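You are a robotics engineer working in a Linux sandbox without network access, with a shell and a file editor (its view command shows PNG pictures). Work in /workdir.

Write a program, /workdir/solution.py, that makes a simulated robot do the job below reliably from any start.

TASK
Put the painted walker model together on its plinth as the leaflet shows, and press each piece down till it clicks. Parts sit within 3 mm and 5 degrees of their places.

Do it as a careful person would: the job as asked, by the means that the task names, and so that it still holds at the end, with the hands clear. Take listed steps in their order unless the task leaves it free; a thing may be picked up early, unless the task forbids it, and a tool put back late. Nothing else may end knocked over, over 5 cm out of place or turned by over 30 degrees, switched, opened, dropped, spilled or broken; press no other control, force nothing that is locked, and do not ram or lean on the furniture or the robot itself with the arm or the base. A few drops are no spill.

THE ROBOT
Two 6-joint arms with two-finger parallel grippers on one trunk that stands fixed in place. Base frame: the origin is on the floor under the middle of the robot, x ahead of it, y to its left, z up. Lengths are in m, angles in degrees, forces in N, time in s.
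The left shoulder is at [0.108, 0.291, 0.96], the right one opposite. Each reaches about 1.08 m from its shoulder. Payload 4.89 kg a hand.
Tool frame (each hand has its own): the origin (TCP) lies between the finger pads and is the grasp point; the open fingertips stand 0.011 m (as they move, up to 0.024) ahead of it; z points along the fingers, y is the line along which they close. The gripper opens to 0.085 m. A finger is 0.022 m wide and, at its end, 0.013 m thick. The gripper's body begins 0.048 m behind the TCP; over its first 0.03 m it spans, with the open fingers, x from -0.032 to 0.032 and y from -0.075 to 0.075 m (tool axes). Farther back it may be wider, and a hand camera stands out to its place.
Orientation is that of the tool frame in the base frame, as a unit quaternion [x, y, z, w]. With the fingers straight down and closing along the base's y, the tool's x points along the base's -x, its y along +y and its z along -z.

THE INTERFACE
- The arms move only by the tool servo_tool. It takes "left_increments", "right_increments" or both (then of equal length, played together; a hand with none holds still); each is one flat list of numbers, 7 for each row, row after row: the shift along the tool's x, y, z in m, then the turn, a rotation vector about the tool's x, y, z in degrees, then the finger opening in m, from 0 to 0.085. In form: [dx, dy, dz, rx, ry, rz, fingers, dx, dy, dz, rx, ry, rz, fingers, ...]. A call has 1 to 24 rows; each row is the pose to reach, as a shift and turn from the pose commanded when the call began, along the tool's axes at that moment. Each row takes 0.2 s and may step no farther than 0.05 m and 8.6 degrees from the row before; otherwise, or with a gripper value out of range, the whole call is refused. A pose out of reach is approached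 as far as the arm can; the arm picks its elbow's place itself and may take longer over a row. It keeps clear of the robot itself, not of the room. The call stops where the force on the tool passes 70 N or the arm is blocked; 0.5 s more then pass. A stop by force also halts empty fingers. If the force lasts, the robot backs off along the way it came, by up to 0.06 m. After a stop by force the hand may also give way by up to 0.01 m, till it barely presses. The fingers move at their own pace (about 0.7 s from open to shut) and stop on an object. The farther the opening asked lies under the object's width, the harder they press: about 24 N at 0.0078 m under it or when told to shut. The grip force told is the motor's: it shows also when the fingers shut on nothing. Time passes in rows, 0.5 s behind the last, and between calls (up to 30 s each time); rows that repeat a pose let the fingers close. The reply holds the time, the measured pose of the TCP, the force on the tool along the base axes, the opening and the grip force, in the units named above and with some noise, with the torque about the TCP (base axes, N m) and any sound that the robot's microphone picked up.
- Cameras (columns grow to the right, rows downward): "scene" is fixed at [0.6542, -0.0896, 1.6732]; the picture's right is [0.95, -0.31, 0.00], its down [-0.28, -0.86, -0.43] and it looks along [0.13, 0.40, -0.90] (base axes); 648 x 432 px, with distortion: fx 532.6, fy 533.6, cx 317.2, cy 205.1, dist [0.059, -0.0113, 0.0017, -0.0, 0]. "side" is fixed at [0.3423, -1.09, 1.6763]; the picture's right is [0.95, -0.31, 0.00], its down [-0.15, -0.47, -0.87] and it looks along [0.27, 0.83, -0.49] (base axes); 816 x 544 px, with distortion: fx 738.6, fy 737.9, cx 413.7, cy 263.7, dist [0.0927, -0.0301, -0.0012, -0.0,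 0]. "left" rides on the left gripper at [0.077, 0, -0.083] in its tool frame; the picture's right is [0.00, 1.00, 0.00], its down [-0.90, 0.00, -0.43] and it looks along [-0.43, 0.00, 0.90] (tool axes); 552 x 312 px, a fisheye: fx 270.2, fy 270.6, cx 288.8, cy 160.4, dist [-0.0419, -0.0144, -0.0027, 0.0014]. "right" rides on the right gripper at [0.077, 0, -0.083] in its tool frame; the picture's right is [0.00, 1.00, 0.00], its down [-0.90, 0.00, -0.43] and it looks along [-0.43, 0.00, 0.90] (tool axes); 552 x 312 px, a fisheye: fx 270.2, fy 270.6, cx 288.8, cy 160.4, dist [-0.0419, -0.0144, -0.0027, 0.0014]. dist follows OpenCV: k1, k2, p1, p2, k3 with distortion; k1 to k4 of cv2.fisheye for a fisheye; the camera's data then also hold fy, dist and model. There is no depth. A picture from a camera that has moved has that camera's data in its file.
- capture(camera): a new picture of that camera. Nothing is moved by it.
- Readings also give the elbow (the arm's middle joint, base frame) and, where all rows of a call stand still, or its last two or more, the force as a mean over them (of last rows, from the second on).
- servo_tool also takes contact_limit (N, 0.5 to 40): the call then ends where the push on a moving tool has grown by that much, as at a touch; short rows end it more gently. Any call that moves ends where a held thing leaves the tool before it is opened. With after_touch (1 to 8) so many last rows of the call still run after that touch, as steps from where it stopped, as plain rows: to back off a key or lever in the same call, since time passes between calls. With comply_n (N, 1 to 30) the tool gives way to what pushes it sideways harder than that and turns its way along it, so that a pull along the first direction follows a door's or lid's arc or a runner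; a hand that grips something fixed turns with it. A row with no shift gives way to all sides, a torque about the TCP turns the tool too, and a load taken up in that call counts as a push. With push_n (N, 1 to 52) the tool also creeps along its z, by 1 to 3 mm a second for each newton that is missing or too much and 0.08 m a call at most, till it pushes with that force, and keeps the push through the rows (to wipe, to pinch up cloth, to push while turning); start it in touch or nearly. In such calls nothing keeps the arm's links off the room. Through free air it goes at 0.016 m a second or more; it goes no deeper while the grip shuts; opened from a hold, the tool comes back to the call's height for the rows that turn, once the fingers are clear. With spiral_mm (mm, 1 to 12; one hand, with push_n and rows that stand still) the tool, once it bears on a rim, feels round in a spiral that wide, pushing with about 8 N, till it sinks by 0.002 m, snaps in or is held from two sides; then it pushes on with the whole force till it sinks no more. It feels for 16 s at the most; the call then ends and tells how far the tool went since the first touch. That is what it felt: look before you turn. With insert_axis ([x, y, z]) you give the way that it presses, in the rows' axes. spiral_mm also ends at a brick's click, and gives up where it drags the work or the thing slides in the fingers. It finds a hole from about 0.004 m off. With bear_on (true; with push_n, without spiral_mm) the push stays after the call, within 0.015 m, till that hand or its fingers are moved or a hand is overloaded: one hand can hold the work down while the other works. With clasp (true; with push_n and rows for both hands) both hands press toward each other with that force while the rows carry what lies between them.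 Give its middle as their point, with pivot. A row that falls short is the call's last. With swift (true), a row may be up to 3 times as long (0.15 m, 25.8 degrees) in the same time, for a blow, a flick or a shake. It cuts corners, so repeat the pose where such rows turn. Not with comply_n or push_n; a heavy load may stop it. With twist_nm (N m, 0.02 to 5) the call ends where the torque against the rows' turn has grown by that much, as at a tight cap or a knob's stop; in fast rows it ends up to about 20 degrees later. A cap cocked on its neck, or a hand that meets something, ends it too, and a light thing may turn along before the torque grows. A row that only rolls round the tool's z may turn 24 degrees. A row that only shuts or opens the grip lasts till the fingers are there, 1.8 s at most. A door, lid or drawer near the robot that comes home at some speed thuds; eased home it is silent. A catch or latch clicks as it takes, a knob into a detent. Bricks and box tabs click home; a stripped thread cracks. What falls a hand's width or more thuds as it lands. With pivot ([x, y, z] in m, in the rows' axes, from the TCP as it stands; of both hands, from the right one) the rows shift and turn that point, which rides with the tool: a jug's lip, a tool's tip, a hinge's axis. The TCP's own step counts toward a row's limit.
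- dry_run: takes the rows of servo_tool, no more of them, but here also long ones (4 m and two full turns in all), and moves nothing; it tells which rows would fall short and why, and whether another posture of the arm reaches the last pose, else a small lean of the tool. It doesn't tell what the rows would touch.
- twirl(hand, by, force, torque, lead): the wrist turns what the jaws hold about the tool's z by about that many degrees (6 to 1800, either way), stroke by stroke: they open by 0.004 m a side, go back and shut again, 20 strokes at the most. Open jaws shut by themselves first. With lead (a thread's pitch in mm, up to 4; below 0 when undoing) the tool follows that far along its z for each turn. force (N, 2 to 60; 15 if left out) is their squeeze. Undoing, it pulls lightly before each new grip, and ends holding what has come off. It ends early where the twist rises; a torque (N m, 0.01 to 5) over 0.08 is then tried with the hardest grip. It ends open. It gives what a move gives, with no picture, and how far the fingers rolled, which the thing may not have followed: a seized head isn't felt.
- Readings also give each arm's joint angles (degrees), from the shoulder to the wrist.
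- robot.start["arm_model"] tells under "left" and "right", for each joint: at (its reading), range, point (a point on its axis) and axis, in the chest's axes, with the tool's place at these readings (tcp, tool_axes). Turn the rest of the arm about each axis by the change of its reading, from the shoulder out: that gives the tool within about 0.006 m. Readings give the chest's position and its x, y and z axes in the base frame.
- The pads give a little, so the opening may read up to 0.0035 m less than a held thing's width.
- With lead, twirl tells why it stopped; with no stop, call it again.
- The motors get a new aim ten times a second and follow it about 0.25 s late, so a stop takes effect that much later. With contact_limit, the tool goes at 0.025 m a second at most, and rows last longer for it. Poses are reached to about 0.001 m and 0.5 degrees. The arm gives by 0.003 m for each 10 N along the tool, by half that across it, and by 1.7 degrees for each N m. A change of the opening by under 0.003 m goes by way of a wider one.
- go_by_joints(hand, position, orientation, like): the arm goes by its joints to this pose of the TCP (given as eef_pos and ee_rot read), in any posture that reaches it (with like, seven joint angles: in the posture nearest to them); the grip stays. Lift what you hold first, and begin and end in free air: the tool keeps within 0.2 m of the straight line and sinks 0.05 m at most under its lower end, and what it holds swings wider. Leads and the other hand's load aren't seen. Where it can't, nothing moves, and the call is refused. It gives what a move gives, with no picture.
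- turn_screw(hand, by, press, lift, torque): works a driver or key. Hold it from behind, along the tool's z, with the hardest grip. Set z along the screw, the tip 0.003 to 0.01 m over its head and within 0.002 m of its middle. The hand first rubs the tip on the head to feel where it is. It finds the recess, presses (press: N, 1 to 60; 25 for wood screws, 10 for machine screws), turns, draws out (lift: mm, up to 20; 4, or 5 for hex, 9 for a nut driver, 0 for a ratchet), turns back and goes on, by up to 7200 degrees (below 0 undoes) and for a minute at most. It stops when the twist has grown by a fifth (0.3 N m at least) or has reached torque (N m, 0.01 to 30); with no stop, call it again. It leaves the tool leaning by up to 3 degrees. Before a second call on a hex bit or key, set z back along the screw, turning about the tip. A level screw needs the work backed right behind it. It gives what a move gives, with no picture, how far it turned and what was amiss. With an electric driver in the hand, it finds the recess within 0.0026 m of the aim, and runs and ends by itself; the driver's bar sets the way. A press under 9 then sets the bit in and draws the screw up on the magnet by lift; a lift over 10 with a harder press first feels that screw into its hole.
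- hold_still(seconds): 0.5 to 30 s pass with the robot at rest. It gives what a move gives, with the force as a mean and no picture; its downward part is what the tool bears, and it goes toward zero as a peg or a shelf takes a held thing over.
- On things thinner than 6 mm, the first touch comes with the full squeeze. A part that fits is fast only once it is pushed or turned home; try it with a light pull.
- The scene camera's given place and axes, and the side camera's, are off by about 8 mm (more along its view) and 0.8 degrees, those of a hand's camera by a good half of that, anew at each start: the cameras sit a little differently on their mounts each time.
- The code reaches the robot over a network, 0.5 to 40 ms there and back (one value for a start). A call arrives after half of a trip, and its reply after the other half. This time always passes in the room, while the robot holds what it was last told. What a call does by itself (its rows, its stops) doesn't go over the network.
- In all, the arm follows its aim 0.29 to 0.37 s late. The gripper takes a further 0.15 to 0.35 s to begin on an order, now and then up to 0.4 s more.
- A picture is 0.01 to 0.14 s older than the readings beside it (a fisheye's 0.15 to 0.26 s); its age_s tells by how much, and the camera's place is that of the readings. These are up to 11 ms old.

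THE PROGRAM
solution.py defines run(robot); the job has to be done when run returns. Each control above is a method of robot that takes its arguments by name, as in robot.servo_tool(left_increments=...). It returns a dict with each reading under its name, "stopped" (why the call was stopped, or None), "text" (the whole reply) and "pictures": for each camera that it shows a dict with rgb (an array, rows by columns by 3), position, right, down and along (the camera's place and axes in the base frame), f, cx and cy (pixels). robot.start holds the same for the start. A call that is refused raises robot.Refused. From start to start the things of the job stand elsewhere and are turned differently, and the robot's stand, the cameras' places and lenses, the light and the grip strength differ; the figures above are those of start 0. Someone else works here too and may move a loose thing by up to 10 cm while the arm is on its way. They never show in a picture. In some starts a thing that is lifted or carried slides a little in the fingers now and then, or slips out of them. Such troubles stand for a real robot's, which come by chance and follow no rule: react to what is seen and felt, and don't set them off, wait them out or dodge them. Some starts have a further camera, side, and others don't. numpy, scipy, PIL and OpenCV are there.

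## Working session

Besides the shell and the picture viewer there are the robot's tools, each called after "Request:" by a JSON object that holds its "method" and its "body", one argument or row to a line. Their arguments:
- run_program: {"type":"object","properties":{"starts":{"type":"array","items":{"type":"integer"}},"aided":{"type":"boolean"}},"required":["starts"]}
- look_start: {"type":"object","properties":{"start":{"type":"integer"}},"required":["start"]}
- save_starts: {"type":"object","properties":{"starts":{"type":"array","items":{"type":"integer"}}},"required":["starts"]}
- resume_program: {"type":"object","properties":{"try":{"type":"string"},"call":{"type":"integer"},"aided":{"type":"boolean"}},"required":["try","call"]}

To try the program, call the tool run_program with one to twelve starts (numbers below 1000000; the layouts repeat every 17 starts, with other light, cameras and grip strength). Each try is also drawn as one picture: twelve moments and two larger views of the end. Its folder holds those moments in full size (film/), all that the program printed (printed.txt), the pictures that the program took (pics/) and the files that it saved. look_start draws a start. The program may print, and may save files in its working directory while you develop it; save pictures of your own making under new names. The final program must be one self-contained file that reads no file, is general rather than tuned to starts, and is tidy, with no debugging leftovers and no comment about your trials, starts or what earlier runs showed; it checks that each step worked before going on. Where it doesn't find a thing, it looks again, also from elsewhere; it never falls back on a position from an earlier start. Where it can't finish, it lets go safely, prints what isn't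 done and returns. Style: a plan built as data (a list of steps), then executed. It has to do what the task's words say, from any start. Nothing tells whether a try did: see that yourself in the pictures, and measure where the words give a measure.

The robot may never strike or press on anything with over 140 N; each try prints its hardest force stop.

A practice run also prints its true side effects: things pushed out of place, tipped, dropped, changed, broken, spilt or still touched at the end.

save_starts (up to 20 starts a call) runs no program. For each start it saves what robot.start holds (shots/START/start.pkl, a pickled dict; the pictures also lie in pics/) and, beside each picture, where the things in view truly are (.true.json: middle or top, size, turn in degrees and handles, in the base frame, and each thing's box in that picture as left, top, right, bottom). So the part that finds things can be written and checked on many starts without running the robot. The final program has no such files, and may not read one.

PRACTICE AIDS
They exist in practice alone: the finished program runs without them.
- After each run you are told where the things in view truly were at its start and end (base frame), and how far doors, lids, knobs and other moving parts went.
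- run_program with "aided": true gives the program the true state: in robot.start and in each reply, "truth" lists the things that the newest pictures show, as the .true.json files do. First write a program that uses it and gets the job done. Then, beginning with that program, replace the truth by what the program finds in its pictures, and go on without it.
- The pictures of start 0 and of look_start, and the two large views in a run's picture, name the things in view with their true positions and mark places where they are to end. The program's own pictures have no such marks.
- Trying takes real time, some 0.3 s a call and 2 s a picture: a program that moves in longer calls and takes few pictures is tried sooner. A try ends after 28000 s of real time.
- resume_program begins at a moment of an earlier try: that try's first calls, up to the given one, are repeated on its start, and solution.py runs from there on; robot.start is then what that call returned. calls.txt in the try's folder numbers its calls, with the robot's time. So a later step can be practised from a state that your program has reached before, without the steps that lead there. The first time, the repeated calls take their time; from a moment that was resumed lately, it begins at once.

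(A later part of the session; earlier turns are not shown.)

Request:
{"method": "run_program", "body": {
  "starts": [11]
}}

```text
start 11: the program ran to its end; ended at 75 s after 62 calls; force stops 0; side effects: none; picture: runs/007_start11/film.png
truly, at the start (base frame, m): walker plinth middle [0.713, 0.2, 0.763], turned -91.0 degrees; red leg middle [0.663, 0.426, 0.772], turned -119.0 degrees; yellow leg middle [0.74, 0.076, 0.772], turned -127.0 degrees; hip block middle [0.863, 0.309, 0.752], turned 70.0 degrees; green torso middle [0.861, 0.208, 0.762], turned -84.0 degrees; cream cockpit middle [0.808, 0.335, 0.756], turned 165.0 degrees; black engine middle [0.806, 0.409, 0.756], turned 156.0 degrees; copper exhaust pipe middle [0.866, 0.078, 0.759], turned -87.0 degrees; copper exhaust pipe middle [0.931, 0.09, 0.759], turned -162.0 degrees; drill arm middle [0.722, 0.557, 0.769], turned 179.0 degrees; red shoulder dome middle [0.917, 0.362, 0.748], turned 106.0 degrees; claw arm middle [0.816, 0.084, 0.769], turned -175.0 degrees; yellow shoulder dome middle [0.751, 0.345, 0.748], turned -53.0 degrees; white signal pod middle [0.685, 0.056, 0.751], turned 89.0 degrees; radar dish middle [0.698, 0.348, 0.75], turned -166.0 degrees; round battlement middle [0.678, -0.04, 0.749], turned -90.0 degrees
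truly, at the end (base frame, m): walker plinth middle [0.713, 0.2, 0.763], turned -91.0 degrees; red leg middle [0.663, 0.426, 0.772], turned -119.0 degrees; yellow leg middle [0.74, 0.076, 0.772], turned -127.0 degrees; hip block middle [0.863, 0.309, 0.752], turned 70.0 degrees; green torso middle [0.861, 0.208, 0.762], turned -84.0 degrees; cream cockpit middle [0.808, 0.335, 0.756], turned 165.0 degrees; black engine middle [0.806, 0.409, 0.756], turned 156.0 degrees; copper exhaust pipe middle [0.866, 0.078, 0.759], turned -87.0 degrees; copper exhaust pipe middle [0.931, 0.09, 0.759], turned -162.0 degrees; drill arm middle [0.722, 0.557, 0.769], turned 179.0 degrees; red shoulder dome middle [0.917, 0.362, 0.748], turned 106.0 degrees; claw arm middle [0.816, 0.084, 0.769], turned -175.0 degrees; yellow shoulder dome middle [0.751, 0.345, 0.748], turned -53.0 degrees; white signal pod middle [0.685, 0.056, 0.751], turned 89.0 degrees; radar dish middle [0.698, 0.348, 0.75], turned -166.0 degrees; round battlement middle [0.678, -0.04, 0.749], turned -90.0 degrees
start [-0.2  0.4 -0.2] [ 0.1  0.  -0.2] 31.6
hold [-0.2  0.4 -0.2] [ 0.1  0.  -0.1] 33.1
hold [-0.2  0.4 -0.2] [ 0.1  0.  -0.1] 34.6
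hold [-0.2  0.4 -0.2] [ 0.1  0.  -0.1] 36.2
hold [-0.2  0.4 -0.2] [ 0.1  0.  -0.1] 37.7
move [0.4 0.2 0.6] [ 0.1 -0.  -0.1] 38.5
 hold [0.4 0.3 0.5] [ 0.1 -0.  -0.2] 39.5
 same [0.4 0.3 0.5] [ 0.1 -0.  -0.2] 40.5
move [0.8 0.3 0.6] [ 0.1 -0.  -0.1] 41.3
 hold [0.7 0.1 0.5] [ 0.1 -0.  -0.2] 42.3
 same [0.7 0.1 0.5] [ 0.1 -0.  -0.1] 43.4
move [0.5 0.1 0.5] [ 0.1  0.1 -0.1] 44.2
 hold [0.5 0.2 0.3] [ 0.1  0.  -0.1] 45.2
 same [0.5 0.2 0.4] [ 0.1  0.  -0.1] 46.2
move [-0.3 -0.2  0.6] [ 0.1 -0.1 -0.2] 47.0
 hold [-0.3 -0.3  0.7] [ 0.1  0.  -0.2] 48.0
 same [-0.3 -0.3  0.7] [ 0.1  0.  -0.1] 49.0
move [-0.1  0.7  0.6] [ 0.1 -0.1 -0.2] 50.1
 hold [0.  0.6 0.6] [ 0.1 -0.  -0.2] 51.1
 same [0.  0.6 0.6] [ 0.1 -0.  -0.2] 52.1
move [0.5 0.1 0.2] [ 0.1 -0.  -0.2] 52.9
 hold [0.6 0.2 0.4] [ 0.1  0.1 -0.2] 53.9
 same [0.6 0.2 0.4] [ 0.1 -0.  -0.2] 54.9
x+.3 [0.3 0.2 0.4] [ 0.1 -0.  -0.2] 55.8
x+.3 [-0.   0.2  0.4] [ 0.1 -0.  -0.2] 56.6
x+.3 [0.6 0.4 0.5] [ 0.1  0.1 -0.2] 57.4
x+.3 [0.3 0.4 0.6] [ 0.1 -0.  -0.1] 58.2
x+.3 [ 0.4 -0.4  0.5] [ 0.1  0.1 -0.1] 59.0
x+.3 [ 0.1 -0.5  0.4] [ 0.1  0.1 -0.1] 59.8
x+.3 [ 0.8 -0.1  0.5] [ 0.1  0.1 -0.2] 60.6
x+.3 [ 0.4 -0.2  0.5] [ 0.1 -0.  -0.1] 61.5
y+.3 [ 0.4 -0.5  0.6] [ 0.1 -0.  -0.1] 62.3
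y+.3 [ 0.4 -0.8  0.5] [ 0.1 -0.  -0.1] 63.1
y+.3 [ 0.2 -0.3  0.8] [ 0.1 -0.  -0.2] 63.9
y+.3 [ 0.2 -0.6  0.9] [ 0.1 -0.  -0.1] 64.7
y+.3 [ 0.2 -0.9  0.8] [ 0.1 -0.  -0.1] 65.5
y+.3 [-0.3  0.   0.4] [ 0.1 -0.  -0.2] 66.4
y+.3 [ 0.7 -0.3 -0.5] [ 0.1 -0.  -0.2] 67.2
y+.3 [ 0.5 -0.7 -0.4] [ 0.1 -0.  -0.1] 68.0
z-2 [ 0.4 -0.6 -0.3] [ 0.1 -0.  -0.1] 68.8
z-2 [ 0.6 -0.7 -0.3] [ 0.1 -0.  -0.1] 69.6
z-2 [ 0.6 -0.7  0.5] [ 0.1 -0.  -0.1] 70.5
z-2 [ 0.6 -0.6  0.4] [ 0.1  0.1 -0.1] 71.3
z-2 [ 0.4 -0.7  0.3] [ 0.1  0.1 -0.1] 72.1
z-2 [0.1 0.4 0.5] [ 0.1  0.1 -0.2] 72.9
z-2 [0.2 0.4 0.2] [ 0.1  0.1 -0.1] 73.7
z-2 [ 0.5 -0.9  0.4] [ 0.1  0.1 -0.1] 74.5
```

```bash
cd /workdir; ls; ls dev runs v | head -120; cat dev/base.py; cat dev/calib.py
```

```text
dev
pics
runs
shots
solution.py
start0
v
dev:
base.py
calib.py
cam.py
crops.py
fitm.py
fitted.json
fix11.npy
fix16.npy
geo.py
leaf.py
models.py

runs:
002_start8
003_start0
004_start11
004_start16
005_start11
005_start16
006_start11
007_start11

v:
a.png
b.png
claw.png
drill.png
hip.png
s0.png
sc0.png
sc1.png
sc2.png
torso.png
import time, pickle
import numpy as np, cv2
from scipy.spatial.transform import Rotation as Rot
np.set_printoptions(precision=4,suppress=True,linewidth=200)
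DOWN=np.diag([-1.,1.,-1.])
def rz(a): return Rot.from_euler('z',a,degrees=True).as_matrix()
def ry(a): return Rot.from_euler('y',a,degrees=True).as_matrix()
def rx(a): return Rot.from_euler('x',a,degrees=True).as_matrix()
def ik(hand,p,R):
    sg=1 if hand=='left' else -1
    S=np.array([0.06,0.42*sg,0.96])
    W=p-0.242*R[:,2]-S
    q=np.arctan2(W[1],W[0])+sg*np.arcsin(0.134/np.hypot(W[0],W[1]))
    n=np.array([-np.sin(q),np.cos(q),0])
    a=np.cross(R[:,2],n);a/=np.linalg.norm(a)
    w=W-0.1*a+sg*0.134*n
    roll=np.degrees(np.arctan2(a@R[:,1],-a@R[:,0]))
    return 0.817-np.linalg.norm(w),roll
class Arm:
    def __init__(s,robot,hand):
        s.r=robot;s.h=hand;s.sync(robot.start);s.g=min(0.085,robot.start[hand+'_grip_width'])
    def sync(s,o):
        s.o=o;s.p=np.array(o[s.h+'_eef_pos']);s.R=Rot.from_quat(o[s.h+'_ee_rot']).as_matrix()
    def meas(s):
        o=s.o;return np.array(o[s.h+'_eef_pos']),Rot.from_quat(o[s.h+'_ee_rot']).as_matrix()
    def move(s,p=None,R=None,g=None,step=0.04,turn=8,hold=0,**kw):
        p=s.p if p is None else np.array(p,float);R=s.R if R is None else R
        if g is not None:s.g=g
        r0,r1=ik(s.h,s.p,s.R)[1],ik(s.h,p,R)[1]
        dr=r1-r0
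        rv=Rot.from_matrix(s.R.T@R@rz(-dr)).as_rotvec()
        n=max(1,int(np.ceil(max(np.linalg.norm(p-s.p)/step,(np.degrees(np.linalg.norm(rv+[0,0,np.radians(dr)])))/turn))))
        W=[(s.p+(p-s.p)*k/n,s.R@Rot.from_rotvec(rv*k/n).as_matrix()@rz(dr*k/n)) for k in range(1,n+1)]+[(p,R)]*hold
        while W:
            ch,W=W[:20],W[20:]
            rows=[]
            for a,b in ch: rows+=list(s.R.T@(a-s.p))+list(Rot.from_matrix(s.R.T@b).as_rotvec(degrees=True))+[s.g]
            o=s.r.servo_tool(**{s.h+'_increments':[float(x) for x in rows]},**kw)
            s.o=o
            if o['stopped']:
                print('STOP',o['stopped']);s.sync(o);return o
            s.p,s.R=ch[-1]
        e=np.linalg.norm(s.meas()[0]-s.p)
        if e>0.004: print("short",e,p,o[s.h+"_joint angles"]);s.sync(o)
        return o
    def shot(s):
        c=s.r.capture(camera=s.h)['pictures'][s.h]
        c['tcp'],c['R']=s.meas();c['cmd']=(s.p,s.R);c['grip']=s.o[s.h+'_grip_width'];c['hand']=s.h
        return c
CAMP=np.array([0.077,0,-0.083]);CAMA=np.array([-0.43,0,0.903])
import numpy as np, cv2, pickle, time
from scipy.spatial.transform import Rotation as Rot
from scipy.optimize import least_squares
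np.set_printoptions(precision=4,suppress=True,linewidth=200)
class View:
    def __init__(s,c,fix=None):
        s.c=c;s.rgb=c['rgb'];s.k=np.asarray(c['dist'],float);s.fish=c['model']=='fisheye'
        s.f=np.array([c['f'],c['fy']]);s.pp=np.array([c['cx'],c['cy']])
        s.R0=Rot.from_matrix(np.array([c['right'],c['down'],c['along']]).T).as_matrix();s.p0=np.array(c['position'],float)
        s.set(np.zeros(6) if fix is None else fix)
    def set(s,fix):
        s.p=s.p0+s.R0@fix[:3];s.R=s.R0@Rot.from_rotvec(fix[3:6]).as_matrix()
    def proj(s,P):
        q=(np.asarray(P,float)-s.p)@s.R;k=s.k
        if s.fish:
            r=np.hypot(q[...,0],q[...,1])+1e-12;t=np.arctan2(r,q[...,2]);t2=t*t
            xy=q[...,:2]*(t*(1+t2*(k[0]+t2*(k[1]+t2*(k[2]+t2*k[3]))))/r)[...,None]
        else:
            a,b=q[...,0]/q[...,2],q[...,1]/q[...,2];r2=a*a+b*b;g=1+k[0]*r2+k[1]*r2*r2+k[4]*r2**3
            xy=np.stack([a*g+2*k[2]*a*b+k[3]*(r2+2*a*a),b*g+k[2]*(r2+2*b*b)+2*k[3]*a*b],-1)
        return xy*s.f+s.pp
    def local(s,uv):
        xy=(np.asarray(uv,float)-s.pp)/s.f;k=s.k
        if s.fish:
            r=np.linalg.norm(xy,axis=-1)+1e-12;t=r.copy()
            for _ in range(8):
                t2=t*t;t=r/(1+t2*(k[0]+t2*(k[1]+t2*(k[2]+t2*k[3]))))
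            return np.concatenate([xy*(np.sin(t)/r)[...,None],np.cos(t)[...,None]],-1)
        n=cv2.undistortPoints(xy.reshape(-1,1,2),np.eye(3),k).reshape(xy.shape)
        d=np.concatenate([n,np.ones(xy.shape[:-1]+(1,))],-1);return d/np.linalg.norm(d,axis=-1,keepdims=True)
    def rays(s,uv): return s.local(uv)@s.R.T
    def plane(s,uv,z):
        d=s.rays(uv);return s.p+d*((z-s.p[2])/d[...,2])[...,None]
    def sample(s,P,img=None,interp=cv2.INTER_CUBIC):
        uv=s.proj(P).astype(np.float32)
        return cv2.remap(s.rgb if img is None else img,uv[...,0],uv[...,1],interp)
def rz(a): return Rot.from_euler('z',a,degrees=True).as_matrix()
def calibrate(pics,centre,yaw,z=0.757,verbose=True,intr=False):
    V=[View(c) for c in pics];x=np.r_[np.zeros(6),z];px=0.0005
    gx,gy=np.meshgrid(np.arange(-170,171)*px,np.arange(-150,151)*px)
    G=np.stack([gx,gy,0*gx],-1)@rz(yaw).T+[centre[0],centre[1],0]
    spots=[(u,v) for u in np.arange(-54,55,12) for v in np.arange(-42,43,12) if not(abs(u)>40 and v<-20) and not (abs(u)<36 and -14<v<12)]
    for it,reach in enumerate([36,6,2]):
        O=[]
        for v in V:
            v.set(x);g=cv2.cvtColor(v.sample(G+[0,0,x[6]]),cv2.COLOR_RGB2GRAY).astype(np.float32)
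            O.append(cv2.GaussianBlur(g,(0,0),1.)-cv2.GaussianBlur(g,(0,0),4))
        A=[];B=[];I=[];J=[];h=14
        for i in range(len(V)):
          for j in range(i+1,len(V)):
            if it==0 and i>0: continue
            for u,w in spots:
                a,b=int(170+u*2),int(150+w*2)
                m=cv2.matchTemplate(O[j][b-h-reach:b+h+reach+1,a-h-reach:a+h+reach+1],O[i][b-h:b+h+1,a-h:a+h+1],cv2.TM_CCOEFF_NORMED)
                _,s,_,(c,r)=cv2.minMaxLoc(m)
                if s<0.6 or min(c,r)==0 or max(c,r)==2*reach: continue
                sub=lambda l,m0,r:0.5*(l-r)/(l-2*m0+r)
                d=np.array([c+sub(*m[r,c-1:c+2])-reach,r+sub(*m[r-1:r+2,c])-reach,0])*px
                P=G[b,a]+[0,0,x[6]]
                A.append(V[i].proj(P));B.append(V[j].proj(P+rz(yaw)@d));I.append(i);J.append(j)
        A=np.array(A);B=np.array(B);I=np.array(I);J=np.array(J)
        def res(x):
            r=np.zeros((len(A),2))
            for i,v in enumerate(V):
                v.set(x)
                if intr and it==2: v.f=np.array([v.c['f'],v.c['fy']])*(1+x[7]);v.pp=np.array([v.c['cx'],v.c['cy']])+x[8:10]*100
                r[I==i]+=v.plane(A[I==i],x[6])[:,:2];r[J==i]-=v.plane(B[J==i],x[6])[:,:2]
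            return np.r_[r.ravel()*1000,x[:3]*50,x[3:6]*25]
        if intr and it==2:x=np.r_[x,0,0,0]
        s=least_squares(res,x,loss='soft_l1',f_scale=0.3 if it==0 else 0.15,x_scale=0.001);x=s.x
        if verbose and it==2:print(len(A),np.median(np.abs(s.fun)),x[:3]*1000,np.degrees(x[3:6]),x[6:])
    if verbose:
        r=s.fun[:-6].reshape(-1,2)
        print(np.array([np.median(np.r_[r[I==i],-r[J==i]],0) for i in range(len(V))]).T)
    return x
if __name__=='__main__':
    for st in (11,16):
        T,P=pickle.load(open(f'../runs/005_start{st}/views.pkl','rb'))
        t=time.time()
        x=calibrate(P[:8],T[0]['centre'],T[0]['yaw']);print(time.time()-t)
        np.save(f'fix{st}.npy',x)
        calibrate(P[:8],T[0]['centre'],T[0]['yaw'],intr=True)
        calibrate(P[1:8],T[0]['centre'],T[0]['yaw'])
        calibrate([P[k] for k in (2,4,5,7)],T[0]['centre'],T[0]['yaw'])
```

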